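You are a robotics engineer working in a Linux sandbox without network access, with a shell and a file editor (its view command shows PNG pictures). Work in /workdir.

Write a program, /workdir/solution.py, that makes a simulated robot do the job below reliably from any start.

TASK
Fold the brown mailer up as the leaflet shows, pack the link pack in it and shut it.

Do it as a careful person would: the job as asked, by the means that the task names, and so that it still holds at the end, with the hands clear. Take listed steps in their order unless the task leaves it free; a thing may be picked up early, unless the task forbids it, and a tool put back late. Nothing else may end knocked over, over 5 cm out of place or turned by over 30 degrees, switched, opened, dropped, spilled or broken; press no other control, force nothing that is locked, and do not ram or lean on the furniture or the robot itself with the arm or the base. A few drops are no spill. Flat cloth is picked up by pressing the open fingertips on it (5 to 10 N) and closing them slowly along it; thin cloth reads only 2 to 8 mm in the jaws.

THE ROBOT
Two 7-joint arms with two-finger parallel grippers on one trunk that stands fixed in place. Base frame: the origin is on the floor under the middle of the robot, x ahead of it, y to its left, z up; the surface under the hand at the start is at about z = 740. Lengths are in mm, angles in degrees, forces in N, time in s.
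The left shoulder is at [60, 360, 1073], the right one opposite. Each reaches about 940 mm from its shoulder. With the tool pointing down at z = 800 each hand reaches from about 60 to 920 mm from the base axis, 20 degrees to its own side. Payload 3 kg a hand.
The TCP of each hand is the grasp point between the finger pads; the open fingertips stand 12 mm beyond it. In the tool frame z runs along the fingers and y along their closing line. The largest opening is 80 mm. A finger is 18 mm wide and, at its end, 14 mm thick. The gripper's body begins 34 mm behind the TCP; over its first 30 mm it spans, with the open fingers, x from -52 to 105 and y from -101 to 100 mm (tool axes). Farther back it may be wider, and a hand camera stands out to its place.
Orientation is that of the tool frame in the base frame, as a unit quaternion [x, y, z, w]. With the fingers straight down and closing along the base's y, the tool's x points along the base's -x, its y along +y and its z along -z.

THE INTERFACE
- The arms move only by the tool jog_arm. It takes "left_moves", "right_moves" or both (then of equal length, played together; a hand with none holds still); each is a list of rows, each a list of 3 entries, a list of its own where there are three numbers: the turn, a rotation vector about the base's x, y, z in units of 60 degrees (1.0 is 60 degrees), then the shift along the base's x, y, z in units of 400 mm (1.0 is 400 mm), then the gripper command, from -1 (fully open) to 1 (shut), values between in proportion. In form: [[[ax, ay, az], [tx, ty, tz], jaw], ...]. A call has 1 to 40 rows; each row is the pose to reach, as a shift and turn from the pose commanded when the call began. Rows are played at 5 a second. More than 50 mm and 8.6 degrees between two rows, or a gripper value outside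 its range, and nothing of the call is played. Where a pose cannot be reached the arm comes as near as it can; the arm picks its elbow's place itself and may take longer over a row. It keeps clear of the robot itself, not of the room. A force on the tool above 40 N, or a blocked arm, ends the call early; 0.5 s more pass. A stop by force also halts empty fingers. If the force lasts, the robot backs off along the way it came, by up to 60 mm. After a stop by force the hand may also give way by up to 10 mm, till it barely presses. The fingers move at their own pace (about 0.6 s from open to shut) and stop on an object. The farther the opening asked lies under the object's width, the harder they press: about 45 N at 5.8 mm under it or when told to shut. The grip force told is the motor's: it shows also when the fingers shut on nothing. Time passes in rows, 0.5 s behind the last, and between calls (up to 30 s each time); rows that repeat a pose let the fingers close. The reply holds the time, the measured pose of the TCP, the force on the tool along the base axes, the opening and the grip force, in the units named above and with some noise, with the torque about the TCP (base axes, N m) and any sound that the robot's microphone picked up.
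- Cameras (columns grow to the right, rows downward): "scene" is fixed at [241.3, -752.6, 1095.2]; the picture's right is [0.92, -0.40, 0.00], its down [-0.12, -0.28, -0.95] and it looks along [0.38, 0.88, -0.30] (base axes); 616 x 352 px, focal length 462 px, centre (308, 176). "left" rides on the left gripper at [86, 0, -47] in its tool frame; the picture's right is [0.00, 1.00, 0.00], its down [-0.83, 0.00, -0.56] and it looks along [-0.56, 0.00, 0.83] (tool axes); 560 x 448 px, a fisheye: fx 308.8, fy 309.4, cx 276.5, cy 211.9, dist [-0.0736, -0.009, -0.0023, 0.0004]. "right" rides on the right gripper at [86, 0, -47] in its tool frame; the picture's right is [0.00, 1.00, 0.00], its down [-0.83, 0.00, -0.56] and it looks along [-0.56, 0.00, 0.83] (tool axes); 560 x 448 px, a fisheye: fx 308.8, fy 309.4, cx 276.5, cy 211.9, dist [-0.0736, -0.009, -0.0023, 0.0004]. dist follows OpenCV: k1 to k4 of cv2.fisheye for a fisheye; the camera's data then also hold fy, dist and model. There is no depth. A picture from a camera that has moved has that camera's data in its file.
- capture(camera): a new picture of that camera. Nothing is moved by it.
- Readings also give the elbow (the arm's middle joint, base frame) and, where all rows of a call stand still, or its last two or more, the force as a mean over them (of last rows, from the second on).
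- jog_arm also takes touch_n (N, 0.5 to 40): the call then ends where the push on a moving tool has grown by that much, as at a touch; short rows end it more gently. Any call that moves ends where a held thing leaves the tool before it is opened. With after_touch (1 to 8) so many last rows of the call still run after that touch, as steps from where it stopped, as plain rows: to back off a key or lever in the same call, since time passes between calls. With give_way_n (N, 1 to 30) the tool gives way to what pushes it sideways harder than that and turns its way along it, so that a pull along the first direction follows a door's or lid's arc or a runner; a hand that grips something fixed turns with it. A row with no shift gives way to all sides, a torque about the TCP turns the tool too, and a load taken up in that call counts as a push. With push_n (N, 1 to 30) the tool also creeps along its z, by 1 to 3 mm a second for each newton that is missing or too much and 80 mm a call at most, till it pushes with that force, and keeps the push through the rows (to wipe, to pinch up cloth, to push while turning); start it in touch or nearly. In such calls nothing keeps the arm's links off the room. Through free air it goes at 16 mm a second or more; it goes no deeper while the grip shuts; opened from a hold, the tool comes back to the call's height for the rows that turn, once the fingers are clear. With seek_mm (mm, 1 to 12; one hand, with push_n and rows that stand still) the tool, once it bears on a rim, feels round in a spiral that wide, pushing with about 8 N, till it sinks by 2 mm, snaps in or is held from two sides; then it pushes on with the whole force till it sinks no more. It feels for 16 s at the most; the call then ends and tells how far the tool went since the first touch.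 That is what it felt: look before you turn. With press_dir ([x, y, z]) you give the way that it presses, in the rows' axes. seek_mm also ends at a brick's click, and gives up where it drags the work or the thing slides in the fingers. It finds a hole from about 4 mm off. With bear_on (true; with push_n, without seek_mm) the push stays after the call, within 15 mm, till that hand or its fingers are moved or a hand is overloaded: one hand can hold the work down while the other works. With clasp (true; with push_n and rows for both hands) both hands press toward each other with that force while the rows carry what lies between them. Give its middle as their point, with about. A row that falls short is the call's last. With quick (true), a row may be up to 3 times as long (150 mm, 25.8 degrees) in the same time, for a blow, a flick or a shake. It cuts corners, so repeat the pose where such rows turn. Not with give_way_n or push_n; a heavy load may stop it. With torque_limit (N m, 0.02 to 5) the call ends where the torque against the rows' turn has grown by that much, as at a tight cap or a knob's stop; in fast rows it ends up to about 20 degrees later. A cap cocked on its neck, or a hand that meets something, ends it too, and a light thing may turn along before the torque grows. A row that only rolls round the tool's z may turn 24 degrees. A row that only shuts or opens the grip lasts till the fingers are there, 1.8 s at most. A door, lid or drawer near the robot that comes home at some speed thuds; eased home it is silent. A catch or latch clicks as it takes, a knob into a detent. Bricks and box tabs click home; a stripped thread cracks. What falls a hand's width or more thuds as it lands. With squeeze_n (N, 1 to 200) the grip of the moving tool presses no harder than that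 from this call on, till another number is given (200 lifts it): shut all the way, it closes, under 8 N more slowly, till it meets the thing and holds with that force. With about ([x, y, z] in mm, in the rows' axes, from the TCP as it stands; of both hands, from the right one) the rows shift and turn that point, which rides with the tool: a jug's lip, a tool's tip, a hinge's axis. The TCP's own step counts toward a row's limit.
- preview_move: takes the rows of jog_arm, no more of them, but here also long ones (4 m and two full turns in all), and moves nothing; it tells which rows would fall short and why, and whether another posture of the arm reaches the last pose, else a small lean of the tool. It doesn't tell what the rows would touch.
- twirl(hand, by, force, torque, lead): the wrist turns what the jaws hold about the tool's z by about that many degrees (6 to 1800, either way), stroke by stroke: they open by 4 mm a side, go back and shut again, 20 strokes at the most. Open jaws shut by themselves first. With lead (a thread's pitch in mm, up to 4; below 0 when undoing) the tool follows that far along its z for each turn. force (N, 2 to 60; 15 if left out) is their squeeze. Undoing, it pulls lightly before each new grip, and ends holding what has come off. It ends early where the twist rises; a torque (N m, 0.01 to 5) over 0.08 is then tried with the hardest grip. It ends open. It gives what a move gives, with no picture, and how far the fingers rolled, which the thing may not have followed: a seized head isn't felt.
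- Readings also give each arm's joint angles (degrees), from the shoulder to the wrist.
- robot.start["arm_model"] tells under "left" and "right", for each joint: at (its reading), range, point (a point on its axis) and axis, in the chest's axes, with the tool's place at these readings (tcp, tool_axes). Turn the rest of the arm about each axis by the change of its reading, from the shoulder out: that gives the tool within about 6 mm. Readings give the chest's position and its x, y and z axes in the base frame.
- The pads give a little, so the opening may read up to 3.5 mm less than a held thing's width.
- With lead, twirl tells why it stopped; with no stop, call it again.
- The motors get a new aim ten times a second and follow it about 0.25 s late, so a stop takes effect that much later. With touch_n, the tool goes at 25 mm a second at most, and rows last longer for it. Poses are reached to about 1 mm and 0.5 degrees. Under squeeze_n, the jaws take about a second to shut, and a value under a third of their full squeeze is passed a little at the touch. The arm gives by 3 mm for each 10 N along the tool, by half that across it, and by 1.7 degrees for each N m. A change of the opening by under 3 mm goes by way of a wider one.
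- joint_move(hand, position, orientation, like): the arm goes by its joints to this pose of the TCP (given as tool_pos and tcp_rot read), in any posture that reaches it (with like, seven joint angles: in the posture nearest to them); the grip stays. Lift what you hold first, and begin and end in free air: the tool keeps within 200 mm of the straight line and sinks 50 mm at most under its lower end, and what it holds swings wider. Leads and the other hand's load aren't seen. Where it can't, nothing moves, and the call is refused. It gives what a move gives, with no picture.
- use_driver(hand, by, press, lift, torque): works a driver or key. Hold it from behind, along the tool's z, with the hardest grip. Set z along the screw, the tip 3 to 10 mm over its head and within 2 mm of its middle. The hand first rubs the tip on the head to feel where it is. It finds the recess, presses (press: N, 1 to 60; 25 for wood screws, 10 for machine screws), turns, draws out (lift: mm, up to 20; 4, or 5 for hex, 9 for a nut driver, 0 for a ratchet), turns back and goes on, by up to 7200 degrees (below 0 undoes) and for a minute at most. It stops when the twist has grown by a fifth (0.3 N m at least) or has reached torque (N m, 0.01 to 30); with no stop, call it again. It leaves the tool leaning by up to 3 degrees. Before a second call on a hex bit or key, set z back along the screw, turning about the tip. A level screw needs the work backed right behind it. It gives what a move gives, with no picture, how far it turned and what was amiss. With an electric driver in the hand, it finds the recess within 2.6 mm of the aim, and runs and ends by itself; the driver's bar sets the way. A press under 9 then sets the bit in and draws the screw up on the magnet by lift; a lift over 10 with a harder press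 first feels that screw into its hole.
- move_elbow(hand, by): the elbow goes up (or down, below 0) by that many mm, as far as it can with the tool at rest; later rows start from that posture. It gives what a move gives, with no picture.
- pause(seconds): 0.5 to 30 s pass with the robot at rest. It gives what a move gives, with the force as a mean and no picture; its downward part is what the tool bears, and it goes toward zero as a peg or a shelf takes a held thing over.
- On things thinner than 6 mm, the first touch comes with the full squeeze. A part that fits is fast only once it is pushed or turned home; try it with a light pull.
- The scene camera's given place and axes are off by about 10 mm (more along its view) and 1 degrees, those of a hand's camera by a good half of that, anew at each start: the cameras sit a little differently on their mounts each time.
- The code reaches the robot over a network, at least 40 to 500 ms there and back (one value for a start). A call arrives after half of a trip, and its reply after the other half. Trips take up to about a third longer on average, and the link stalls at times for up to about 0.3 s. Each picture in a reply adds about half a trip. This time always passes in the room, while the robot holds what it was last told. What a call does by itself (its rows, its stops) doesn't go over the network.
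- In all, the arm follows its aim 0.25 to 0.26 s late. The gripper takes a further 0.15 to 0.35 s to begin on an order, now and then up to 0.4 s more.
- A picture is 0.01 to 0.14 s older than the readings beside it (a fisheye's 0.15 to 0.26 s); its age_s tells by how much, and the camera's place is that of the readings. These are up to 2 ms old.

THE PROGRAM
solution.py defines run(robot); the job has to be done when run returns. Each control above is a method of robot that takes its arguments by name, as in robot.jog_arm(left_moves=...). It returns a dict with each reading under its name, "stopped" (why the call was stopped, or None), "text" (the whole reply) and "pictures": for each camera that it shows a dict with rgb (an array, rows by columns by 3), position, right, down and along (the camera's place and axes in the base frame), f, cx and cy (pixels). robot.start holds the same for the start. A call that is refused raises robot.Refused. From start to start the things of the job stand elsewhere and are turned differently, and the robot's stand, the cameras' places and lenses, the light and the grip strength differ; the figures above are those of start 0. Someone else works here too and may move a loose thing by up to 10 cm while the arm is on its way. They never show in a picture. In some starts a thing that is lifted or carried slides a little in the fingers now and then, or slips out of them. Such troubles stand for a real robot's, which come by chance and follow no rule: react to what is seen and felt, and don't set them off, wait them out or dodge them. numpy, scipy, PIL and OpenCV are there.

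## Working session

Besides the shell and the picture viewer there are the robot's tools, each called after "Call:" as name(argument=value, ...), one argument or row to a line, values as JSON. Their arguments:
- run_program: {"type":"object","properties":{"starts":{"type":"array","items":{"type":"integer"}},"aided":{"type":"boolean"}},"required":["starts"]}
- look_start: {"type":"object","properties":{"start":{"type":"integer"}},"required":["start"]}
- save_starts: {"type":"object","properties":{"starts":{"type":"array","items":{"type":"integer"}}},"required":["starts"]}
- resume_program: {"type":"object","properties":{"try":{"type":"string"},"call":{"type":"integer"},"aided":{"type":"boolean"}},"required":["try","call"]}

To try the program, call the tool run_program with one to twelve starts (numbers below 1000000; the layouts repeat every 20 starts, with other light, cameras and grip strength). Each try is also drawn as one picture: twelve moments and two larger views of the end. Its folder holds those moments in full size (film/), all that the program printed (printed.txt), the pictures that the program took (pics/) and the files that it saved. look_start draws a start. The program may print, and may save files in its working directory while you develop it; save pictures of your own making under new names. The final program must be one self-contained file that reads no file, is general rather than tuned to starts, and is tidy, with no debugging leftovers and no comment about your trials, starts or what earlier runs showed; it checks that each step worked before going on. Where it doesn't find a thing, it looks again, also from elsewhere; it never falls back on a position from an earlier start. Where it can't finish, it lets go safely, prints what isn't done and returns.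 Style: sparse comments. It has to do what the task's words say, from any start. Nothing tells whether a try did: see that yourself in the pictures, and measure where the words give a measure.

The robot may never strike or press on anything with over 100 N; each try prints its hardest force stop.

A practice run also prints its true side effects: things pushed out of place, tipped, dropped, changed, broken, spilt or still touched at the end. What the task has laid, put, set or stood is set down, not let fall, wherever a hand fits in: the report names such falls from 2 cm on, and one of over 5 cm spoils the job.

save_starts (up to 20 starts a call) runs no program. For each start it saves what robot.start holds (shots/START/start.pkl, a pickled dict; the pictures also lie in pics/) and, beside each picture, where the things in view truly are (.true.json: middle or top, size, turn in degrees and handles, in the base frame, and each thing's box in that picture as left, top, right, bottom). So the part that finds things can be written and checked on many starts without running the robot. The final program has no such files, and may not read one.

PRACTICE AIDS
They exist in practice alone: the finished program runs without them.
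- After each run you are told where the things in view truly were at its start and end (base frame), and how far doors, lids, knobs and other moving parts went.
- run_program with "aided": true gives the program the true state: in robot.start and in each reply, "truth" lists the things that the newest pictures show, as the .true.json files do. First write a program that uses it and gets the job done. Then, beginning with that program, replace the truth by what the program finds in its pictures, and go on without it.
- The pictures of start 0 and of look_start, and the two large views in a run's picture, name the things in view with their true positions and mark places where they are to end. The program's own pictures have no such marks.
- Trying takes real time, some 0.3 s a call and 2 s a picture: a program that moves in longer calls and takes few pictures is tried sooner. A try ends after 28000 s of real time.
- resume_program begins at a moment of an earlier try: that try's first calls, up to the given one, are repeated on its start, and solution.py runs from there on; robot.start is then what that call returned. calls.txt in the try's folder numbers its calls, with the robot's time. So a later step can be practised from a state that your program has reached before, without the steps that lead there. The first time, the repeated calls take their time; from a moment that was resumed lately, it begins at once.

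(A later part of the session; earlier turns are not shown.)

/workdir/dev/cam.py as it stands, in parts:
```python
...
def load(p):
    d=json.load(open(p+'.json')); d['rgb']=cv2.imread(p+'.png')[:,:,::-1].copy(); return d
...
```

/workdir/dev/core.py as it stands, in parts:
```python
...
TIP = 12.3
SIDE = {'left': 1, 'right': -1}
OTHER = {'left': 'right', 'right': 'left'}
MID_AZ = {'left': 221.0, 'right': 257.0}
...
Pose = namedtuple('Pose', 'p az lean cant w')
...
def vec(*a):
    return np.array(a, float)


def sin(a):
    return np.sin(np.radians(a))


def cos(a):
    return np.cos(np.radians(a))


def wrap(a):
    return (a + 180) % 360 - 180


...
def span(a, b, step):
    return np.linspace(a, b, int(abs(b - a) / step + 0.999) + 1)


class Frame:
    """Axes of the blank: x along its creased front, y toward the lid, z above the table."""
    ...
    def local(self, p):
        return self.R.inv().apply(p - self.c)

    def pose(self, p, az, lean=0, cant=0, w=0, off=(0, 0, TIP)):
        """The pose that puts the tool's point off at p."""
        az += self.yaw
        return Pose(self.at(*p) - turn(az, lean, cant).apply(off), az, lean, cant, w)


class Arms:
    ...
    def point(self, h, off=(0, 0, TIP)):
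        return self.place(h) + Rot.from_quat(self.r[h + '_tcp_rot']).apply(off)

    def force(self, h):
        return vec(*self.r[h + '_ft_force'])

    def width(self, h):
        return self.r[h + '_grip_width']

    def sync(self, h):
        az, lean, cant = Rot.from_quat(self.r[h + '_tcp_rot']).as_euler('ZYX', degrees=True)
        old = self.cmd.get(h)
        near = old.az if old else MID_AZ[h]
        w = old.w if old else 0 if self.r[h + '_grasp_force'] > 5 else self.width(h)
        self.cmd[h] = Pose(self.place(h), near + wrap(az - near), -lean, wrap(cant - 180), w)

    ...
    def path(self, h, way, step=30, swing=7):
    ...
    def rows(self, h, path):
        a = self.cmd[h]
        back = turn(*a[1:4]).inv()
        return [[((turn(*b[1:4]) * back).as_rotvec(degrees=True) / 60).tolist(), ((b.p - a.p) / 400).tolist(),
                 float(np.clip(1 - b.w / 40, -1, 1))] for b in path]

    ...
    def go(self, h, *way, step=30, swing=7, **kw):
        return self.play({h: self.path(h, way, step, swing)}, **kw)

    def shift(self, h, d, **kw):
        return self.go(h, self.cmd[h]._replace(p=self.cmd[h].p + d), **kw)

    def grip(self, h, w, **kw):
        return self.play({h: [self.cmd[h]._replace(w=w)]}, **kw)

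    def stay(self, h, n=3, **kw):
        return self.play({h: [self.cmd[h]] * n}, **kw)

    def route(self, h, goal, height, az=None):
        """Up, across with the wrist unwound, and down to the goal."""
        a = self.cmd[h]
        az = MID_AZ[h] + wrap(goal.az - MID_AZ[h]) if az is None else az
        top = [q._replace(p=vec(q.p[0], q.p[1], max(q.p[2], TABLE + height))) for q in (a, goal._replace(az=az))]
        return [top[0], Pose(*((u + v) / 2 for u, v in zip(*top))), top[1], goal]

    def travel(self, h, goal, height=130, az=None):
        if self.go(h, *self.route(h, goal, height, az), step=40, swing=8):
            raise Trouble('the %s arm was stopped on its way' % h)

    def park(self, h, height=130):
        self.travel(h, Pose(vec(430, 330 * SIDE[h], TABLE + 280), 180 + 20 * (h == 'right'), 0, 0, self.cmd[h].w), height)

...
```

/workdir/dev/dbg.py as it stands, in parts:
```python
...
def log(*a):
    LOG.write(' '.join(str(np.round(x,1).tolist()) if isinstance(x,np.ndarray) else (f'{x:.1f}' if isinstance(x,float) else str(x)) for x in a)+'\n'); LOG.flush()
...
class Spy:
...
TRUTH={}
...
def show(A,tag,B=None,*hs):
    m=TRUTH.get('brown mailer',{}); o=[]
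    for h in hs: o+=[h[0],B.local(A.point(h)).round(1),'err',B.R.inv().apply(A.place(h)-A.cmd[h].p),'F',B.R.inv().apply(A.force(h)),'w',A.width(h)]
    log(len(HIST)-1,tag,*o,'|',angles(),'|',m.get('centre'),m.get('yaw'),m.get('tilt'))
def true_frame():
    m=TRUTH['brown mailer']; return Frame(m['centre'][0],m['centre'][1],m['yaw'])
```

View /workdir/dev/t2.png

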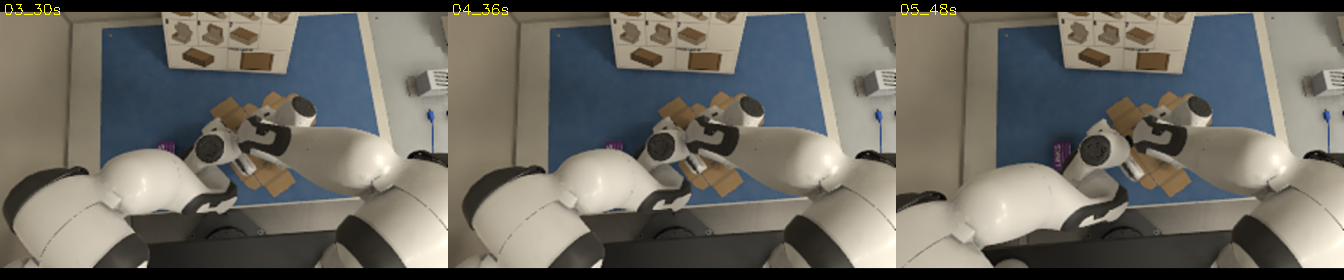

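```bash
cd /workdir
cat > dev/e9.py <<'E'
def run(robot):
    A=Arms(Spy(robot)); B=true_frame()
    h='left'; g=OTHER[h]; az=0; k=-1; x=25
    A.park(h); A.park(g)
    def at(phi,w,cmd,z=3.0,y=-7.5): return B.pose((x,y,z),az,0,k*phi,cmd,off=(0,k*(w/2+14),TIP))
    A.travel(h,at(-2,78,78,30,-13)); A.go(h,at(-2,78,78,8,-13))
    A.shift(h,vec(0,0,-10),touch_n=2,step=1); show(A,'touch',B,h)
    z=B.local(A.point(h,(0,k*39,TIP)))[2]; log('z',z)
    A.go(h,at(-1.5,78,78,z+.8,-13),at(-1.5,78,78,z+.8,-6),step=2); show(A,'edge',B,h)
    def stroke(e,end,wcmd):
        A.stay(h,6,push_n=28,press_dir=[0,0,-1],bear_on=True); show(A,'press',B,h); A.sync(h)
        A.grip(h,wcmd,squeeze_n=14,push_n=28,press_dir=[0,0,-1],bear_on=True); show(A,'squeeze',B,h); A.sync(h)
        for f in span(0,end,5)[1:]:
            w=A.width(h); P=B.local(A.point(h,(0,k*(w/2+14),TIP)))
            f0=k*A.cmd[h].cant; W=lambda f:44*cos(f)+48*np.sqrt(max(.05,1-((e+44*sin(f))/48)**2))
            A.go(h,*[at(u,w+W(u)-W(f0),wcmd,P[2],P[1]) for u in span(f0,f,1)[1:]],push_n=28,press_dir=[0,0,-1],bear_on=True); show(A,f,B,h); A.sync(h)
    stroke(0,35,40)
    A.grip(h,78); show(A,'open',B,h)
    B=true_frame()
    A.go(h,at(25,78,78,12),at(0,78,78,12),at(0,78,78,6,-3)); show(A,'back',B,h); A.look=0
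    A.shift(h,vec(0,0,-10),touch_n=2,step=1)
    stroke(25,20,35)
    A.grip(h,78); show(A,'open',B,h)
    A.shift(h,vec(0,0,60)); show(A,'up',B,h)
E
./mk core dbg e9
```

```text
(no output)
```

Call:
run_program(
  starts=[16],
  aided=true,
)

```text
start 16: the program ran to its end; ended at 58 s after 26 calls; force stops 4, the hardest at 53 N; side effects: none; picture: runs/017_start16/film.png
truly, at the start (base frame, mm): brown mailer middle [464.0, -106.0, 741.0], turned -148.0 degrees; link pack middle [446.0, 184.0, 755.0], turned -1.0 degrees; brown mailer inside top [466.0, -109.0, 743.0], turned -148.0 degrees; brown mailer right lid wing middle [468.0, -281.0, 741.0], turned to 0.0 degrees (shut 90.0, open 0.0); brown mailer tuck flap middle [580.0, -293.0, 741.0], turned to -0.0 degrees (shut 90.0, open 0.0); brown mailer lid middle [543.0, -233.0, 741.0], turned to -0.0 degrees (shut 90.0, open 0.0); brown mailer right back ear middle [416.0, -222.0, 741.0], turned to 0.0 degrees (shut 90.0, open 0.0); brown mailer back wall middle [504.0, -170.0, 741.0], turned to -0.0 degrees (shut 90.0, open 0.0); brown mailer left lid wing middle [619.0, -187.0, 741.0], turned to 0.0 degrees (shut 90.0, open 0.0); brown mailer right outer wall middle [373.0, -162.0, 741.0], turned to -0.0 degrees (shut 90.0, open 0.0); brown mailer right wall top middle [350.0, -177.0, 741.0], turned to -0.0 degrees (shut 90.0, open 0.0); brown mailer left back ear middle [590.0, -115.0, 741.0], turned to 0.0 degrees (shut 90.0, open 0.0); brown mailer right inner wall middle [327.0, -191.0, 741.0], turned to 0.0 degrees (shut 90.0, open 0.0); brown mailer left front ear middle [512.0, 11.0, 741.0], turned to -0.0 degrees (shut 90.0, open 0.0); brown mailer left outer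 wall middle [556.0, -49.0, 741.0], turned to -0.0 degrees (shut 90.0, open 0.0); brown mailer right front ear middle [339.0, -96.0, 741.0], turned to -0.0 degrees (shut 90.0, open 0.0)
truly, at the end (base frame, mm): brown mailer middle [482.0, -133.0, 741.0], turned -146.0 degrees; link pack middle [446.0, 184.0, 755.0], turned -1.0 degrees; brown mailer inside top [484.0, -136.0, 743.0], turned -146.0 degrees; brown mailer front wall middle [440.0, -70.0, 744.0], turned to 5.7 degrees (shut 90.0, open 0.0); brown mailer right front ear middle [356.0, -128.0, 744.0], turned to 0.8 degrees (shut 90.0, open 0.0); brown mailer right outer wall middle [392.0, -192.0, 742.0], turned to 1.1 degrees (shut 90.0, open 0.0); brown mailer left front ear middle [526.0, -15.0, 744.0], turned to 0.2 degrees (shut 90.0, open 0.0); brown mailer right wall top middle [369.0, -208.0, 742.0], turned to -0.0 degrees (shut 90.0, open 0.0); brown mailer back wall middle [524.0, -196.0, 742.0], turned to 0.1 degrees (shut 90.0, open 0.0); brown mailer left outer wall middle [571.0, -73.0, 742.0], turned to 0.4 degrees (shut 90.0, open 0.0); brown mailer right inner wall middle [347.0, -222.0, 743.0], turned to 0.0 degrees (shut 90.0, open 0.0); brown mailer right back ear middle [438.0, -251.0, 742.0], turned to 0.7 degrees (shut 90.0, open 0.0); brown mailer left wall top middle [594.0, -58.0, 742.0], turned to -0.1 degrees (shut 90.0, open 0.0); brown mailer left back ear middle [608.0, -138.0, 742.0], turned to 0.8 degrees (shut 90.0, open 0.0); brown mailer left inner wall middle [616.0, -43.0, 742.0], turned to -0.1 degrees (shut 90.0, open 0.0); brown mailer lid middle [565.0, -257.0, 742.0], turned to -0.1 degrees (shut 90.0, open 0.0)
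truly, parts that move: brown mailer right lid wing turns from 90 (shut) to 0 (open) degrees: 0 at the start, 0 to 0 on the way, 0 at the end; brown mailer tuck flap turns from 90 (shut) to 0 (open) degrees: -0 at the start, -0 to -0 on the way, -0 at the end; brown mailer lid turns from 90 (shut) to 0 (open) degrees: -0 at the start, -0.3 to -0 on the way, -0.1 at the end; brown mailer right back ear turns from 90 (shut) to 0 (open) degrees: 0 at the start, 0 to 0.7 on the way, 0.7 at the end; brown mailer back wall turns from 90 (shut) to 0 (open) degrees: -0 at the start, -0 to 0.2 on the way, 0.1 at the end; brown mailer left lid wing turns from 90 (shut) to 0 (open) degrees: 0 at the start, 0 to 0 on the way, 0 at the end; brown mailer right outer wall turns from 90 (shut) to 0 (open) degrees: -0 at the start, -0 to 1.1 on the way, 1.1 at the end; brown mailer right wall top turns from 90 (shut) to 0 (open) degrees: -0 at the start, -0 to 0.1 on the way, -0 at the end
```

```bash
cd /workdir; ./lg | cut -c1-300; ./clr - 15
```

```text
5 touch l [25.0, -65.4, 1.9] err [0.0, 0.0, 0.0] F [1.1, -0.6, 0.1] w 80.1 |  | [464.0, -106.0, 741.0] -148.0 0
z 3.4
6 edge l [25.4, -59.7, 2.9] err [0.3, -0.7, 0.1] F [-0.2, 0.1, 0.9] w 80.1 |  | [464.0, -106.0, 741.0] -148.0 0
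7 press l [24.6, -59.2, 1.4] err [-0.4, -0.3, -1.4] F [1.4, -10.3, 27.5] w 80.0 |  | [465.0, -106.0, 741.0] -148.0 0
8 squeeze l [24.6, -59.1, 1.5] err [0.1, 0.1, 0.1] F [2.2, -9.9, 26.9] w 79.2 |  | [465.0, -106.0, 741.0] -148.0 0
9 5.0 l [24.7, -58.9, 4.6] err [-0.2, -0.5, -3.0] F [1.1, -17.5, 30.7] w 78.7 | fw=8 | [465.0, -106.0, 741.0] -148.0 0
10 10.0 l [24.9, -57.4, 9.9] err [-0.1, 0.1, -1.3] F [0.1, -15.3, 29.9] w 77.5 | fw=20 | [465.0, -106.0, 741.0] -148.0 0
  STOP 11 stopped in row 6 (left hand): the force on the tool passed its limit at 40 N (the readings are from after the stop); the commanded
11 15.0 l [24.9, -46.4, 12.6] err [0.0, 0.0, 0.0] F [-0.0, -2.3, 4.4] w 52.2 | fw=4 | [464.0, -105.0, 741.0] -148.0 0
12 20.0 l [24.6, -43.6, 11.6] err [-0.4, 0.4, -4.3] F [-0.2, -9.6, 21.9] w 37.3 | fw=4 | [464.0, -105.0, 741.0] -148.0 0
13 25.0 l [24.1, -41.5, 13.8] err [-0.9, -0.4, -0.1] F [-0.0, -14.7, 31.1] w 35.9 | fw=4 | [464.0, -105.0, 741.0] -148.0 0
14 30.0 l [24.5, -40.1, 16.2] err [-0.6, -1.2, 0.8] F [-3.3, -16.1, 32.0] w 35.6 | fw=4 | [464.0, -105.0, 741.0] -148.0 0
15 35.0 l [24.4, -38.0, 18.4] err [-0.6, -0.8, 1.0] F [-4.2, -17.5, 30.5] w 34.9 | fw=4 | [464.0, -105.0, 741.0] -148.0 0
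  STOP 16 stopped in row 1 (left hand): the force on the tool passed its limit at 49 N (the readings are from after the stop); the commanded
16 open l [24.7, -36.2, 29.5] err [0.0, 0.0, 0.0] F [0.5, -1.1, 20.4] w 73.4 | fw=5 | [472.0, -118.0, 741.0] -147.0 0
17 back l [25.0, -61.3, 3.1] err [-0.1, -5.1, -2.9] F [1.9, -10.9, 15.7] w 76.1 | fw=5 | [472.0, -119.0, 741.0] -147.0 0
19 press l [25.1, -59.5, 2.3] err [0.2, 0.9, -1.3] F [2.3, -13.7, 28.8] w 76.8 | fw=2 | [472.0, -119.0, 741.0] -147.0 0
20 squeeze l [25.0, -58.9, 2.4] err [-0.1, 0.7, 0.1] F [1.8, -12.0, 25.3] w 76.4 | fw=3 | [473.0, -119.0, 741.0] -147.0 0
21 5.0 l [24.8, -58.6, 5.8] err [-0.2, -1.4, -1.2] F [0.9, -17.9, 31.9] w 76.0 | fw=11 | [473.0, -120.0, 741.0] -147.0 0
  STOP 22 stopped in row 6 (left hand): the force on the tool passed its limit at 45 N (the readings are from after the stop); the commanded
22 10.0 l [24.3, -55.9, 12.3] err [0.0, 0.0, 0.0] F [-0.5, -0.3, 1.2] w 80.1 | fw=4 | [475.0, -124.0, 742.0] -147.0 0
23 15.0 l [25.1, -53.0, 14.3] err [0.1, -0.6, -2.7] F [0.1, -0.1, -0.3] w 42.9 | fw=4 | [474.0, -122.0, 741.0] -147.0 0
24 20.0 l [25.0, -50.2, 10.0] err [-0.0, -0.6, -5.8] F [0.3, -18.4, 29.3] w 30.8 | fw=4 | [474.0, -122.0, 741.0] -147.0 0
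  STOP 25 stopped in row 1 (left hand): the force on the tool passed its limit at 53 N (the readings are from after the stop); the commanded
25 open l [23.9, -50.9, 13.9] err [0.0, 0.0, 0.0] F [-0.5, 0.5, 5.7] w 41.3 | fw=6 | [479.0, -128.0, 741.0] -146.0 0
26 up l [24.8, -52.7, 70.4] err [0.9, -1.6, -3.5] F [-0.5, -0.0, 0.0] w 78.2 | fw=6 | [482.0, -133.0, 741.0] -146.0 0
15:L:body-c:back wall -2.4; 15:L:body-t:table 0.6
```

```bash
cd /workdir; cat > dev/e9.py <<'E'
def run(robot):
    A=Arms(Spy(robot)); B=true_frame()
    h='left'; g=OTHER[h]; az=0; k=-1; x=25
    A.park(h); A.park(g)
    def at(phi,w,cmd,z=3.0,y=-7.5): return B.pose((x,y,z),az,0,k*phi,cmd,off=(0,k*(w/2+14),TIP))
    A.travel(h,at(-2,78,78,30,-13)); A.go(h,at(-2,78,78,8,-13))
    A.shift(h,vec(0,0,-10),touch_n=2,step=1); show(A,'touch',B,h)
    z=B.local(A.point(h,(0,k*39,TIP)))[2]; log('z',z)
    A.go(h,at(-1.5,78,78,z+.8,-13),at(-1.5,78,78,z+.8,-6),step=2); show(A,'edge',B,h)
    press=dict(push_n=19,press_dir=[0,0,-1],bear_on=True)
    def stroke(e,end,wcmd):
        A.stay(h,6,**press); show(A,'press',B,h); A.sync(h)
        A.grip(h,wcmd,squeeze_n=12,**press); show(A,'squeeze',B,h); A.sync(h)
        for f in span(0,end,4)[1:]:
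            w=A.width(h); P=B.local(A.point(h,(0,k*(w/2+14),TIP))); dy=(B.R.inv().apply(A.force(h))[1]+2)/8
            f0=k*A.cmd[h].cant; W=lambda f:44*cos(f)+48*np.sqrt(max(.05,1-((e+44*sin(f))/48)**2))
            if A.go(h,*[at(f0+(f-f0)*u,w+W(f0+(f-f0)*u)-W(f0),wcmd,P[2],P[1]+dy*u) for u in span(0,1,.2)[1:]],**press): break
            show(A,f,B,h); A.sync(h)
        A.shift(h,vec(0,0,7),step=3)
    stroke(0,32,40); show(A,'lift',B,h)
    A.grip(h,78); show(A,'open',B,h)
    B=true_frame()
    A.go(h,at(25,78,78,12),at(0,78,78,12),at(0,78,78,6,-3)); show(A,'back',B,h)
    A.shift(h,vec(0,0,-10),touch_n=2,step=1)
    stroke(25,20,35)
    A.grip(h,78); show(A,'open',B,h)
    A.shift(h,vec(0,0,60)); show(A,'up',B,h)
E
./mk core dbg e9
```

```text
(no output)
```

Call:
run_program(
  starts=[16],
  aided=true,
)

```text
start 16: the program ran to its end; ended at 56 s after 26 calls; force stops 2, the hardest at 49 N; side effects: none; picture: runs/018_start16/film.png
truly, at the start (base frame, mm): brown mailer middle [464.0, -106.0, 741.0], turned -148.0 degrees; link pack middle [446.0, 184.0, 755.0], turned -1.0 degrees; brown mailer inside top [466.0, -109.0, 743.0], turned -148.0 degrees; brown mailer right lid wing middle [468.0, -281.0, 741.0], turned to 0.0 degrees (shut 90.0, open 0.0); brown mailer tuck flap middle [580.0, -293.0, 741.0], turned to -0.0 degrees (shut 90.0, open 0.0); brown mailer lid middle [543.0, -233.0, 741.0], turned to -0.0 degrees (shut 90.0, open 0.0); brown mailer right back ear middle [416.0, -222.0, 741.0], turned to 0.0 degrees (shut 90.0, open 0.0); brown mailer back wall middle [504.0, -170.0, 741.0], turned to -0.0 degrees (shut 90.0, open 0.0); brown mailer left lid wing middle [619.0, -187.0, 741.0], turned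 to 0.0 degrees (shut 90.0, open 0.0); brown mailer right outer wall middle [373.0, -162.0, 741.0], turned to -0.0 degrees (shut 90.0, open 0.0); brown mailer right wall top middle [350.0, -177.0, 741.0], turned to -0.0 degrees (shut 90.0, open 0.0); brown mailer left back ear middle [590.0, -115.0, 741.0], turned to 0.0 degrees (shut 90.0, open 0.0); brown mailer right inner wall middle [327.0, -191.0, 741.0], turned to 0.0 degrees (shut 90.0, open 0.0); brown mailer left front ear middle [512.0, 11.0, 741.0], turned to -0.0 degrees (shut 90.0, open 0.0); brown mailer left outer wall middle [556.0, -49.0, 741.0], turned to -0.0 degrees (shut 90.0, open 0.0); brown mailer right front ear middle [339.0, -96.0, 741.0], turned to -0.0 degrees (shut 90.0, open 0.0)
truly, at the end (base frame, mm): brown mailer middle [466.0, -108.0, 741.0], turned -148.0 degrees; link pack middle [446.0, 184.0, 755.0], turned -1.0 degrees; brown mailer inside top [468.0, -111.0, 743.0], turned -148.0 degrees; brown mailer front wall middle [426.0, -44.0, 742.0], turned to 1.1 degrees (shut 90.0, open 0.0); brown mailer right front ear middle [340.0, -99.0, 742.0], turned to 1.0 degrees (shut 90.0, open 0.0); brown mailer right outer wall middle [375.0, -165.0, 742.0], turned to 0.6 degrees (shut 90.0, open 0.0); brown mailer right wall top middle [351.0, -179.0, 742.0], turned to 0.0 degrees (shut 90.0, open 0.0); brown mailer left front ear middle [513.0, 9.0, 742.0], turned to 0.2 degrees (shut 90.0, open 0.0); brown mailer back wall middle [506.0, -172.0, 742.0], turned to 0.0 degrees (shut 90.0, open 0.0); brown mailer left outer wall middle [557.0, -51.0, 742.0], turned to 0.2 degrees (shut 90.0, open 0.0); brown mailer right inner wall middle [329.0, -193.0, 742.0], turned to -0.0 degrees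 (shut 90.0, open 0.0); brown mailer right back ear middle [418.0, -225.0, 742.0], turned to 0.0 degrees (shut 90.0, open 0.0); brown mailer left wall top middle [580.0, -36.0, 742.0], turned to -0.0 degrees (shut 90.0, open 0.0); brown mailer left back ear middle [592.0, -117.0, 742.0], turned to 0.2 degrees (shut 90.0, open 0.0); brown mailer left inner wall middle [603.0, -22.0, 742.0], turned to -0.0 degrees (shut 90.0, open 0.0); brown mailer lid middle [545.0, -235.0, 742.0], turned to -0.0 degrees (shut 90.0, open 0.0)
truly, parts that move: brown mailer right lid wing turns from 90 (shut) to 0 (open) degrees: 0 at the start, 0 to 0 on the way, 0 at the end; brown mailer tuck flap turns from 90 (shut) to 0 (open) degrees: -0 at the start, -0 to -0 on the way, -0 at the end; brown mailer lid turns from 90 (shut) to 0 (open) degrees: -0 at the start, -0.1 to -0 on the way, -0 at the end; brown mailer right back ear turns from 90 (shut) to 0 (open) degrees: 0 at the start, 0 to 0 on the way, 0 at the end; brown mailer back wall turns from 90 (shut) to 0 (open) degrees: -0 at the start, -0 to 0.1 on the way, 0 at the end; brown mailer left lid wing turns from 90 (shut) to 0 (open) degrees: 0 at the start, 0 to 0 on the way, 0 at the end; brown mailer right outer wall turns from 90 (shut) to 0 (open) degrees: -0 at the start, -0 to 0.9 on the way, 0.6 at the end; brown mailer right wall top turns from 90 (shut) to 0 (open) degrees: -0 at the start, -0 to -0 on the way, 0 at the end
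```

```bash
cd /workdir; ./lg | cut -c1-300; ./clr - 15
```

```text
5 touch l [24.8, -64.3, 1.9] err [0.0, 0.0, 0.0] F [0.7, -0.3, 0.0] w 80.1 |  | [464.0, -106.0, 741.0] -148.0 0
z 3.4
6 edge l [25.5, -60.9, 2.9] err [0.4, -1.9, 0.1] F [-0.3, 0.7, 0.3] w 80.1 |  | [464.0, -106.0, 741.0] -148.0 0
7 press l [25.1, -60.3, 1.4] err [0.1, -1.3, -1.4] F [0.7, -6.4, 17.4] w 79.5 |  | [464.0, -106.0, 741.0] -148.0 0
8 squeeze l [25.1, -60.4, 1.4] err [0.0, -0.1, 0.0] F [0.6, -8.7, 17.0] w 77.9 |  | [464.0, -106.0, 741.0] -148.0 0
9 4.0 l [25.1, -60.0, 4.5] err [0.1, 0.7, -2.1] F [1.3, -8.7, 19.8] w 78.0 | fw=7 | [464.0, -106.0, 741.0] -148.0 0
10 8.0 l [24.8, -54.7, 7.4] err [-0.2, 5.3, -2.0] F [-0.3, 10.1, 12.8] w 57.2 |  | [463.0, -104.0, 741.0] -148.0 0
11 12.0 l [24.7, -52.4, 7.9] err [-0.4, -0.3, -2.5] F [0.0, 3.1, 21.6] w 40.4 |  | [462.0, -100.0, 741.0] -149.0 0
12 16.0 l [24.8, -51.4, 10.2] err [-0.2, -0.9, 0.1] F [2.3, -1.0, 21.7] w 39.4 |  | [462.0, -100.0, 741.0] -149.0 0
13 20.0 l [24.5, -50.6, 12.5] err [-0.4, -0.8, 0.5] F [0.2, -1.0, 19.9] w 38.8 |  | [462.0, -100.0, 741.0] -149.0 0
14 24.0 l [24.5, -49.7, 14.6] err [-0.5, -0.9, 0.5] F [-1.7, -2.9, 19.4] w 38.8 |  | [462.0, -100.0, 741.0] -149.0 0
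15 28.0 l [24.9, -48.3, 16.3] err [-0.1, -0.6, 0.2] F [-1.9, -4.8, 22.4] w 38.1 |  | [462.0, -100.0, 741.0] -149.0 0
16 32.0 l [24.6, -47.5, 18.4] err [-0.4, -0.9, 1.0] F [-2.8, -3.4, 20.1] w 37.8 |  | [462.0, -100.0, 741.0] -149.0 0
17 lift l [25.0, -48.0, 20.3] err [0.4, -0.5, -5.1] F [-4.2, 1.1, 7.8] w 39.8 |  | [462.0, -101.0, 741.0] -149.0 0
  STOP 18 stopped in row 1 (left hand): the force on the tool passed its limit at 40 N (the readings are from after the stop); the commanded
18 open l [24.7, -46.1, 29.9] err [0.0, 0.0, 0.0] F [-0.0, 0.7, -0.4] w 73.4 |  | [467.0, -109.0, 741.0] -148.0 0
19 back l [25.9, -59.2, 3.8] err [1.0, -3.0, -2.2] F [0.2, -0.2, -0.6] w 78.3 |  | [467.0, -109.0, 741.0] -148.0 0
21 press l [25.2, -57.7, 2.9] err [0.1, 0.4, -0.8] F [-2.3, -7.8, 19.0] w 77.5 |  | [467.0, -109.0, 741.0] -148.0 0
22 squeeze l [25.1, -54.8, 2.7] err [-0.2, 2.9, -0.2] F [1.1, -1.3, 20.2] w 38.9 |  | [466.0, -108.0, 741.0] -148.0 0
  STOP 23 stopped in row 5 (left hand): the force on the tool passed its limit at 49 N (the readings are from after the stop); the commanded
25 open l [25.0, -53.6, 10.7] err [0.3, 0.1, -0.7] F [-0.1, -0.3, -0.6] w 78.6 |  | [466.0, -108.0, 741.0] -148.0 0
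26 up l [24.0, -54.0, 70.9] err [-0.7, -0.2, -0.5] F [-0.5, -0.0, -0.3] w 78.6 |  | [466.0, -108.0, 741.0] -148.0 0
16:L:body-c:back wall 3.8; 16:L:body-t:table 6.8
```

```bash
cd /workdir; cat > dev/e9.py <<'E'
def run(robot):
    A=Arms(Spy(robot)); B=true_frame()
    h='left'; g=OTHER[h]; az=0; k=-1; x=25
    A.park(h); A.park(g)
    def at(phi,w,cmd,z=3.0,y=-7.5): return B.pose((x,y,z),az,0,k*phi,cmd,off=(0,k*(w/2+14),TIP))
    A.travel(h,at(-2,78,78,30,-13)); A.go(h,at(-2,78,78,8,-13))
    A.shift(h,vec(0,0,-10),touch_n=2,step=1); show(A,'touch',B,h)
    z=B.local(A.point(h,(0,k*39,TIP)))[2]; log('z',z)
    A.go(h,at(-1.5,78,78,z+.8,-13),at(-1.5,78,78,z+.8,-5),step=2); show(A,'edge',B,h)
    press=dict(push_n=24,press_dir=[0,0,-1],bear_on=True)
    def stroke(e,ends,wcmd):
        A.stay(h,6,**press); show(A,'press',B,h); A.sync(h)
        A.grip(h,wcmd,squeeze_n=19,**press); show(A,'squeeze',B,h); A.sync(h); log('grip',A.r[h+'_grasp_force'])
        for f in ends:
            w=A.width(h); P=B.local(A.point(h,(0,k*(w/2+14),TIP)))
            f0=k*A.cmd[h].cant; W=lambda f:44*cos(f)+48*np.sqrt(max(.05,1-((e+44*sin(f))/48)**2))
            if A.go(h,*[at(u,w+W(u)-W(f0),wcmd,P[2],P[1]) for u in span(f0,f,1)[1:]],**press): break
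            show(A,f,B,h); A.sync(h)
        w=A.width(h); P=B.local(A.point(h,(0,k*(w/2+14),TIP))); f=k*A.cmd[h].cant
        A.go(h,at(f,w,wcmd,P[2]+7,P[1]),at(f,78,78,P[2]+12,P[1]),step=4); show(A,'open',B,h)
    stroke(0,(6,12,18,24,31),40)
    B=true_frame()
    A.go(h,at(0,78,78,12),at(0,78,78,6,-3)); show(A,'back',B,h)
    A.shift(h,vec(0,0,-10),touch_n=2,step=1)
    stroke(25,(5,10,14,18),35)
    A.shift(h,vec(0,0,60)); show(A,'up',B,h)
E
./mk core dbg e9
```

```text
(no output)
```

Call:
run_program(
  starts=[16],
  aided=true,
)

```text
start 16: the program ran to its end; ended at 40 s after 20 calls; force stops 3, the hardest at 40 N; side effects: none; picture: runs/019_start16/film.png
truly, at the start (base frame, mm): brown mailer middle [464.0, -106.0, 741.0], turned -148.0 degrees; link pack middle [446.0, 184.0, 755.0], turned -1.0 degrees; brown mailer inside top [466.0, -109.0, 743.0], turned -148.0 degrees; brown mailer right lid wing middle [468.0, -281.0, 741.0], turned to 0.0 degrees (shut 90.0, open 0.0); brown mailer tuck flap middle [580.0, -293.0, 741.0], turned to -0.0 degrees (shut 90.0, open 0.0); brown mailer lid middle [543.0, -233.0, 741.0], turned to -0.0 degrees (shut 90.0, open 0.0); brown mailer right back ear middle [416.0, -222.0, 741.0], turned to 0.0 degrees (shut 90.0, open 0.0); brown mailer back wall middle [504.0, -170.0, 741.0], turned to -0.0 degrees (shut 90.0, open 0.0); brown mailer left lid wing middle [619.0, -187.0, 741.0], turned to 0.0 degrees (shut 90.0, open 0.0); brown mailer right outer wall middle [373.0, -162.0, 741.0], turned to -0.0 degrees (shut 90.0, open 0.0); brown mailer right wall top middle [350.0, -177.0, 741.0], turned to -0.0 degrees (shut 90.0, open 0.0); brown mailer left back ear middle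 [590.0, -115.0, 741.0], turned to 0.0 degrees (shut 90.0, open 0.0); brown mailer right inner wall middle [327.0, -191.0, 741.0], turned to 0.0 degrees (shut 90.0, open 0.0); brown mailer left front ear middle [512.0, 11.0, 741.0], turned to -0.0 degrees (shut 90.0, open 0.0); brown mailer left outer wall middle [556.0, -49.0, 741.0], turned to -0.0 degrees (shut 90.0, open 0.0); brown mailer right front ear middle [339.0, -96.0, 741.0], turned to -0.0 degrees (shut 90.0, open 0.0)
truly, at the end (base frame, mm): brown mailer middle [471.0, -117.0, 741.0], turned -148.0 degrees; link pack middle [446.0, 184.0, 755.0], turned -1.0 degrees; brown mailer inside top [473.0, -120.0, 743.0], turned -148.0 degrees; brown mailer front wall middle [431.0, -54.0, 742.0], turned to 0.8 degrees (shut 90.0, open 0.0); brown mailer right front ear middle [345.0, -109.0, 742.0], turned to 0.3 degrees (shut 90.0, open 0.0); brown mailer right outer wall middle [380.0, -175.0, 742.0], turned to 0.6 degrees (shut 90.0, open 0.0); brown mailer right wall top middle [357.0, -189.0, 742.0], turned to 0.0 degrees (shut 90.0, open 0.0); brown mailer left front ear middle [517.0, 0.0, 742.0], turned to 0.1 degrees (shut 90.0, open 0.0); brown mailer back wall middle [511.0, -181.0, 742.0], turned to 0.0 degrees (shut 90.0, open 0.0); brown mailer left outer wall middle [562.0, -59.0, 742.0], turned to 0.2 degrees (shut 90.0, open 0.0); brown mailer right inner wall middle [335.0, -204.0, 742.0], turned to -0.0 degrees (shut 90.0, open 0.0); brown mailer right back ear middle [424.0, -234.0, 742.0], turned to 0.0 degrees (shut 90.0, open 0.0); brown mailer left wall top middle [585.0, -45.0, 742.0], turned to -0.0 degrees (shut 90.0, open 0.0); brown mailer left back ear middle [597.0, -125.0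, 742.0], turned to 0.1 degrees (shut 90.0, open 0.0); brown mailer left inner wall middle [607.0, -31.0, 742.0], turned to -0.0 degrees (shut 90.0, open 0.0); brown mailer lid middle [551.0, -243.0, 742.0], turned to -0.0 degrees (shut 90.0, open 0.0)
truly, parts that move: brown mailer right lid wing turns from 90 (shut) to 0 (open) degrees: 0 at the start, 0 to 0 on the way, 0 at the end; brown mailer tuck flap turns from 90 (shut) to 0 (open) degrees: -0 at the start, -0 to -0 on the way, -0 at the end; brown mailer lid turns from 90 (shut) to 0 (open) degrees: -0 at the start, -0 to -0 on the way, -0 at the end; brown mailer right back ear turns from 90 (shut) to 0 (open) degrees: 0 at the start, 0 to 0 on the way, 0 at the end; brown mailer back wall turns from 90 (shut) to 0 (open) degrees: -0 at the start, -0 to 0.1 on the way, 0 at the end; brown mailer left lid wing turns from 90 (shut) to 0 (open) degrees: 0 at the start, 0 to 0 on the way, 0 at the end; brown mailer right outer wall turns from 90 (shut) to 0 (open) degrees: -0 at the start, -0 to 0.6 on the way, 0.6 at the end; brown mailer right wall top turns from 90 (shut) to 0 (open) degrees: -0 at the start, -0 to -0 on the way, 0 at the end
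```

```bash
cd /workdir; ./lg | cut -c1-300; ./clr - 15
```

```text
5 touch l [25.3, -65.7, 1.7] err [0.0, 0.0, 0.0] F [0.8, -0.4, 0.0] w 80.1 |  | [464.0, -106.0, 741.0] -148.0 0
z 3.0
6 edge l [24.2, -58.5, 2.1] err [-0.8, -0.5, -0.3] F [-0.3, 0.6, 0.3] w 80.1 |  | [465.0, -107.0, 741.0] -148.0 0
7 press l [24.1, -58.2, 1.4] err [-0.8, -0.2, -1.0] F [0.9, -9.3, 24.2] w 80.1 |  | [465.0, -107.0, 741.0] -148.0 0
8 squeeze l [23.9, -60.2, 1.5] err [-0.2, -2.1, 0.1] F [0.8, -15.1, 24.9] w 74.5 |  | [465.0, -107.0, 741.0] -148.0 0
grip 16.4
  STOP 9 stopped in row 3 (left hand): the force on the tool passed its limit at 40 N (the readings are from after the stop); the commanded
10 open l [25.7, -61.9, 13.4] err [0.7, -0.6, -0.4] F [-0.3, -0.6, -1.2] w 78.2 |  | [468.0, -111.0, 742.0] -148.0 0
11 back l [24.9, -56.6, 5.4] err [-0.1, -0.6, -0.6] F [-0.4, -1.0, 0.2] w 78.2 |  | [468.0, -111.0, 742.0] -148.0 0
13 press l [25.0, -56.0, 2.6] err [0.0, 0.2, -0.4] F [-0.1, -8.6, 23.2] w 78.2 |  | [468.0, -111.0, 741.0] -148.0 0
  STOP 14 stopped in row 1 (left hand): the force on the tool passed its limit at 40 N (the readings are from after the stop); the commanded
14 squeeze l [25.2, -55.5, 4.3] err [0.0, 0.0, 0.0] F [-0.7, 1.1, 1.2] w 80.3 |  | [468.0, -111.0, 741.0] -148.0 0
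grip 0.1
15 5 l [24.3, -54.3, 7.2] err [-0.7, -0.4, -2.0] F [0.3, -1.1, 0.8] w 35.1 |  | [468.0, -111.0, 741.0] -148.0 0
16 10 l [24.5, -52.0, 5.6] err [-0.5, -0.0, -3.9] F [-0.1, -16.1, 26.5] w 32.2 |  | [468.0, -111.0, 741.0] -148.0 0
17 14 l [24.5, -51.0, 7.7] err [-0.5, -1.6, 0.1] F [-0.8, -17.4, 25.4] w 31.4 |  | [468.0, -111.0, 741.0] -148.0 0
18 18 l [24.8, -48.0, 9.5] err [-0.2, 0.5, 0.6] F [-1.9, -17.0, 27.1] w 31.2 |  | [469.0, -113.0, 741.0] -148.0 0
  STOP 19 stopped in row 7 (left hand): the force on the tool passed its limit at 40 N (the readings are from after the stop); the commanded
19 open l [25.1, -55.0, 15.9] err [0.0, 0.0, 0.0] F [1.0, -0.8, 3.4] w 59.6 |  | [470.0, -116.0, 741.0] -148.0 0
20 up l [26.0, -55.0, 76.2] err [0.9, 0.1, 0.3] F [0.2, 0.1, -0.4] w 78.0 |  | [471.0, -117.0, 741.0] -148.0 0
```

```bash
cd /workdir
cat > dev/e10.py <<'E'
def run(robot):
    A=Arms(Spy(robot))
    A.park('left'); A.park('right')
    def carry(h,s,goal,dyaw,lift=3):
        B=true_frame(); az=90+90*s; off=(9,0,TIP)
        at=lambda B,x,z,w: B.pose((s*x,0,z),az,w=w,off=off)
        mid=MID_AZ[h]+wrap(B.yaw+az+dyaw/2-MID_AZ[h])
        A.travel(h,at(B,193,30,44),az=mid-dyaw/2); A.go(h,at(B,193,5,44))
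        A.shift(h,vec(0,0,-10),touch_n=2,step=1); z=B.local(A.point(h))[2]; show(A,'table',B,h)
        A.go(h,at(B,193,z+.5,44),at(B,182.5,z+.5,44),step=2); show(A,'edge',B,h)
        A.grip(h,0,squeeze_n=30); show(A,'grip',B,h); log(A.r[h+'_grasp_force'])
        A.go(h,at(B,182.5,z+lift,0))
        F=lambda t:Frame(*(B.c[:2]+(vec(*goal)-B.c[:2])*t),B.yaw+dyaw*t)
        for t0,t1 in((0,.33),(.33,.67),(.67,1)):
            A.go(h,*[at(F(t),182.5,z+lift,0) for t in span(t0,t1,min(.05,3/abs(dyaw)))]); robot.capture(camera=h); A.stay(h,1); show(A,f'want {F(t1).c[:2].round()} {F(t1).yaw:.0f}',F(t1),h)
        A.go(h,at(F(1),182.5,z+1,0)); A.grip(h,44); A.shift(h,vec(0,0,60)); A.park(h); A.robot.capture(camera='scene'); show(A,'done')
    carry('right',1,(440,-90),-32)
    carry('right',1,(440,-90),90)
    carry('right',-1,(440,-90),-150)
E
./mk core dbg e10
```

```text
(no output)
```

Call:
run_program(
  starts=[16],
  aided=true,
)

```text
start 16: the program ran to its end; ended at 175 s after 69 calls; force stops 0; side effects: none; picture: runs/020_start16/film.png
truly, at the start (base frame, mm): brown mailer middle [464.0, -106.0, 741.0], turned -148.0 degrees; link pack middle [446.0, 184.0, 755.0], turned -1.0 degrees; brown mailer inside top [466.0, -109.0, 743.0], turned -148.0 degrees; brown mailer right lid wing middle [468.0, -281.0, 741.0], turned to 0.0 degrees (shut 90.0, open 0.0); brown mailer tuck flap middle [580.0, -293.0, 741.0], turned to -0.0 degrees (shut 90.0, open 0.0); brown mailer lid middle [543.0, -233.0, 741.0], turned to -0.0 degrees (shut 90.0, open 0.0); brown mailer right back ear middle [416.0, -222.0, 741.0], turned to 0.0 degrees (shut 90.0, open 0.0); brown mailer back wall middle [504.0, -170.0, 741.0], turned to -0.0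 degrees (shut 90.0, open 0.0); brown mailer left lid wing middle [619.0, -187.0, 741.0], turned to 0.0 degrees (shut 90.0, open 0.0); brown mailer right outer wall middle [373.0, -162.0, 741.0], turned to -0.0 degrees (shut 90.0, open 0.0); brown mailer right wall top middle [350.0, -177.0, 741.0], turned to -0.0 degrees (shut 90.0, open 0.0); brown mailer left back ear middle [590.0, -115.0, 741.0], turned to 0.0 degrees (shut 90.0, open 0.0); brown mailer right inner wall middle [327.0, -191.0, 741.0], turned to 0.0 degrees (shut 90.0, open 0.0); brown mailer left front ear middle [512.0, 11.0, 741.0], turned to -0.0 degrees (shut 90.0, open 0.0); brown mailer left outer wall middle [556.0, -49.0, 741.0], turned to -0.0 degrees (shut 90.0, open 0.0); brown mailer right front ear middle [339.0, -96.0, 741.0], turned to -0.0 degrees (shut 90.0, open 0.0)
truly, at the end (base frame, mm): brown mailer middle [464.0, -106.0, 741.0], turned -148.0 degrees; link pack middle [446.0, 184.0, 755.0], turned -1.0 degrees; brown mailer inside top [466.0, -109.0, 743.0], turned -148.0 degrees; brown mailer left front ear middle [512.0, 11.0, 741.0], turned to -0.0 degrees (shut 90.0, open 0.0)
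truly, parts that move: brown mailer right lid wing turns from 90 (shut) to 0 (open) degrees: 0 at the start, 0 to 0 on the way, 0 at the end; brown mailer tuck flap turns from 90 (shut) to 0 (open) degrees: -0 at the start, -0 to -0 on the way, -0 at the end; brown mailer lid turns from 90 (shut) to 0 (open) degrees: -0 at the start, -0 to -0 on the way, -0 at the end; brown mailer right back ear turns from 90 (shut) to 0 (open) degrees: 0 at the start, 0 to 0 on the way, 0 at the end; brown mailer back wall turns from 90 (shut) to 0 (open) degrees: -0 at the start, -0 to -0 on the way, -0 at the end; brown mailer left lid wing turns from 90 (shut) to 0 (open) degrees: 0 at the start, 0 to 0 on the way, 0 at the end; brown mailer right outer wall turns from 90 (shut) to 0 (open) degrees: -0 at the start, -0 to -0 on the way, -0 at the end; brown mailer right wall top turns from 90 (shut) to 0 (open) degrees: -0 at the start, -0 to -0 on the way, -0 at the end
```

```bash
cd /workdir; ./lg | cut -c1-300
```

```text
5 table r [199.7, 7.1, 123.8] err [-2.3, 7.1, 128.8] F [-0.0, 0.5, 0.0] w 44.0 |  | [464.0, -106.0, 741.0] -148.0 0
7 edge r [189.5, 7.7, 252.7] err [-2.0, 7.7, 128.4] F [0.4, 0.0, -1.1] w 44.0 |  | [464.0, -106.0, 741.0] -148.0 0
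8 grip r [189.5, 7.7, 252.7] err [-2.0, 7.7, 128.4] F [-1.0, 0.3, -0.5] w 0.1 |  | [464.0, -106.0, 741.0] -148.0 0
21.0
11 want [ 456. -101.] -159 r [189.1, 7.1, 254.9] err [-2.5, 7.1, 128.1] F [-0.2, -0.7, -1.2] w 0.1 |  | [464.0, -106.0, 741.0] -148.0 0
13 want [448. -95.] -169 r [187.4, 5.3, 255.0] err [-4.0, 5.3, 128.2] F [-0.1, 1.0, -0.5] w 0.1 |  | [464.0, -106.0, 741.0] -148.0 0
15 want [440. -90.] -180 r [185.4, 4.3, 254.7] err [-6.1, 4.3, 127.9] F [0.0, 0.9, 0.0] w 0.1 |  | [464.0, -106.0, 741.0] -148.0 0
20 done |  | [464.0, -106.0, 741.0] -148.0 0
23 table r [197.7, 19.8, 228.7] err [-4.3, 19.9, 233.7] F [0.5, -1.1, -0.2] w 44.1 |  | [464.0, -106.0, 741.0] -148.0 0
27 edge r [186.9, 20.2, 462.1] err [-4.7, 20.3, 232.9] F [-0.5, 0.3, -0.4] w 44.1 |  | [464.0, -106.0, 741.0] -148.0 0
28 grip r [186.9, 20.2, 462.1] err [-4.7, 20.3, 232.9] F [0.6, -0.3, 0.5] w 0.0 |  | [464.0, -106.0, 741.0] -148.0 0
24.1
31 want [ 456. -101.] -118 r [196.2, 20.2, 465.4] err [4.7, 20.3, 233.7] F [-0.5, -0.1, -0.4] w 0.0 |  | [464.0, -106.0, 741.0] -148.0 0
33 want [448. -95.] -88 r [205.9, 14.3, 465.8] err [14.4, 14.4, 234.1] F [0.6, 0.1, 0.2] w 0.0 |  | [464.0, -106.0, 741.0] -148.0 0
35 want [440. -90.] -58 r [210.6, 5.6, 466.0] err [19.1, 5.7, 234.3] F [0.5, 1.3, -0.2] w 0.0 |  | [464.0, -106.0, 741.0] -148.0 0
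40 done |  | [464.0, -106.0, 741.0] -148.0 0
43 table r [-207.6, 20.4, 228.3] err [-5.6, 20.3, 233.3] F [0.3, -0.4, 0.4] w 43.2 |  | [464.0, -106.0, 741.0] -148.0 0
47 edge r [-197.3, 20.5, 462.5] err [-5.7, 20.4, 233.7] F [-0.9, 0.4, -0.4] w 43.2 |  | [464.0, -106.0, 741.0] -148.0 0
48 grip r [-197.3, 20.5, 462.1] err [-5.8, 20.3, 233.3] F [-0.3, 0.2, 0.0] w 0.0 |  | [464.0, -106.0, 741.0] -148.0 0
24.2
51 want [ 456. -101.] -198 r [-210.7, 8.8, 464.6] err [-19.2, 8.7, 233.3] F [0.8, -0.7, 0.9] w 0.0 |  | [464.0, -106.0, 741.0] -148.0 0
53 want [448. -95.] -248 r [-210.3, -8.5, 464.3] err [-18.8, -8.5, 233.0] F [0.2, -0.8, 0.0] w 0.0 |  | [464.0, -106.0, 741.0] -148.0 0
55 want [440. -90.] -298 r [-197.1, -20.4, 464.9] err [-5.6, -20.4, 233.6] F [-0.4, 0.1, -0.3] w 0.0 |  | [464.0, -106.0, 741.0] -148.0 0
60 done |  | [464.0, -106.0, 741.0] -148.0 0
```

```bash
cd /workdir; python3 - <<'E'
import sys,glob; sys.path.insert(0,'/workdir/dev')
from model import *
H=pickle.load(open(sorted(glob.glob('/workdir/runs/0*'))[-1]+'/hist.pkl','rb'))
for i in (2,3,4,5,6,7,21,22,23,41,42,43): print(i,H[i]['right_tool_pos'],H[i]['right_joint angles'],H[i]['right_elbow'])
E
sed -n 1,8p runs/020*/calls.txt | cut -c1-250; ./mont - 'film/*' 3 0.7 '1:4'
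```

```text
2 [429.8, -331.2, 1020.2] [4.6, -27.8, -0.1, 154.6, -0.2, 53.0, -15.5] [-13.7, -367.8, 1388.8]
3 [298.4, -217.8, 876.1] [76.4, -37.1, -63.5, 173.7, -56.9, 40.4, -136.7] [94.5, -533.3, 1349.4]
4 [298.4, -217.8, 876.1] [76.4, -37.1, -63.5, 173.7, -56.9, 40.4, -136.7] [94.5, -533.3, 1349.4]
5 [298.4, -217.8, 876.1] [76.4, -37.1, -63.5, 173.7, -56.9, 40.4, -136.7] [94.5, -533.3, 1349.4]
6 [299.2, -217.6, 955.7] [71.6, -55.2, -49.6, 171.2, -45.7, 61.3, -140.5] [46.2, -594.0, 1297.0]
7 [307.4, -212.9, 1005.0] [72.9, -58.6, -43.7, 165.9, -39.3, 69.4, -141.9] [45.8, -605.4, 1288.5]
21 [306.9, -225.9, 1006.0] [-43.4, -98.8, 60.3, 162.1, 64.0, 107.1, 118.8] [-120.6, -89.1, 1065.0]
22 [306.9, -227.7, 981.8] [-41.6, -98.5, 64.8, 164.2, 67.7, 105.5, 118.5] [-127.9, -96.7, 1062.6]
23 [306.9, -227.6, 981.0] [-41.4, -98.5, 65.0, 164.3, 67.9, 105.4, 118.6] [-129.1, -94.0, 1056.7]
41 [650.7, -12.6, 1015.4] [-11.2, 39.8, 55.3, 87.7, -34.5, 70.6, 15.1] [307.2, -339.3, 1286.0]
42 [650.2, -12.1, 991.1] [-10.8, 40.9, 54.0, 89.4, -35.4, 67.9, 15.8] [312.7, -338.3, 1277.6]
43 [650.8, -13.2, 980.6] [-10.7, 41.4, 53.3, 90.0, -35.9, 66.8, 16.0] [311.3, -339.6, 1275.1]
1 2.3 s jog_arm
2 4.2 s jog_arm
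3 10.7 s jog_arm
4 11.6 s jog_arm
5 13.2 s jog_arm
6 21.9 s jog_arm
7 28.8 s jog_arm
8 30.7 s jog_arm
/workdir/runs/020_start16 3
```

View /workdir/dev/t.png

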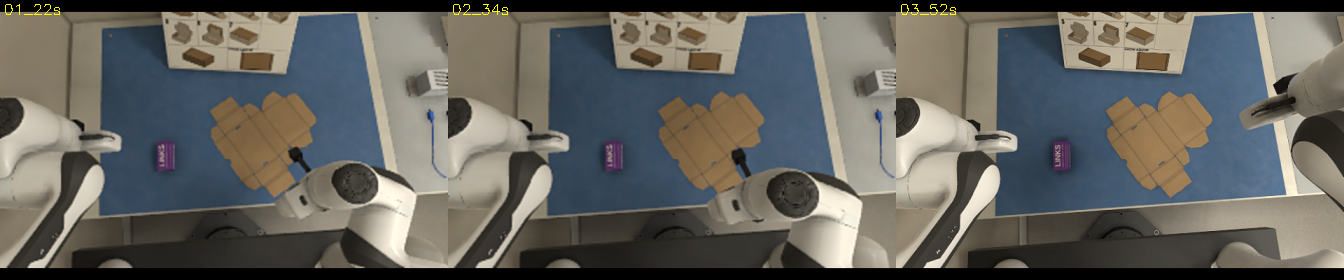

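```bash
cd /workdir; cat > dev/e11.py <<'E'
def run(robot):
    A=Arms(Spy(robot))
    A.park('left'); A.park('right')
    def prev(h,*way):
        t=robot.preview_move(**{h+'_moves':A.rows(h,way)})['text']; return t
    for h in SIDE:
        s=SIDE[h]
        for y in (300,200,100,0,-150):
            o=''
            for x in (200,250,300,350,400):
                t=prev(h,*A.route(h,Pose(vec(x,y*s,752),180,0,0,0),130,180)); o+='.' if t.startswith('every') else 'X'
                if y==200 and x==250: log(t[:600])
            log(h,y,o)
        o=''
        for az in range(-120,481,20):
            a=A.cmd[h]; g=Pose(vec(450,0,752),az,0,0,0)
            t=prev(h,*[Pose(*(u+(v-u)*k for u,v in zip(a,g))) for k in (.2,.4,.6,.8,1)]); o+=f' {az}' if t.startswith('every') else ''
            if az==460: log(t[:600])
        log(h,o)
E
./mk core dbg e11
```

```text
(no output)
```

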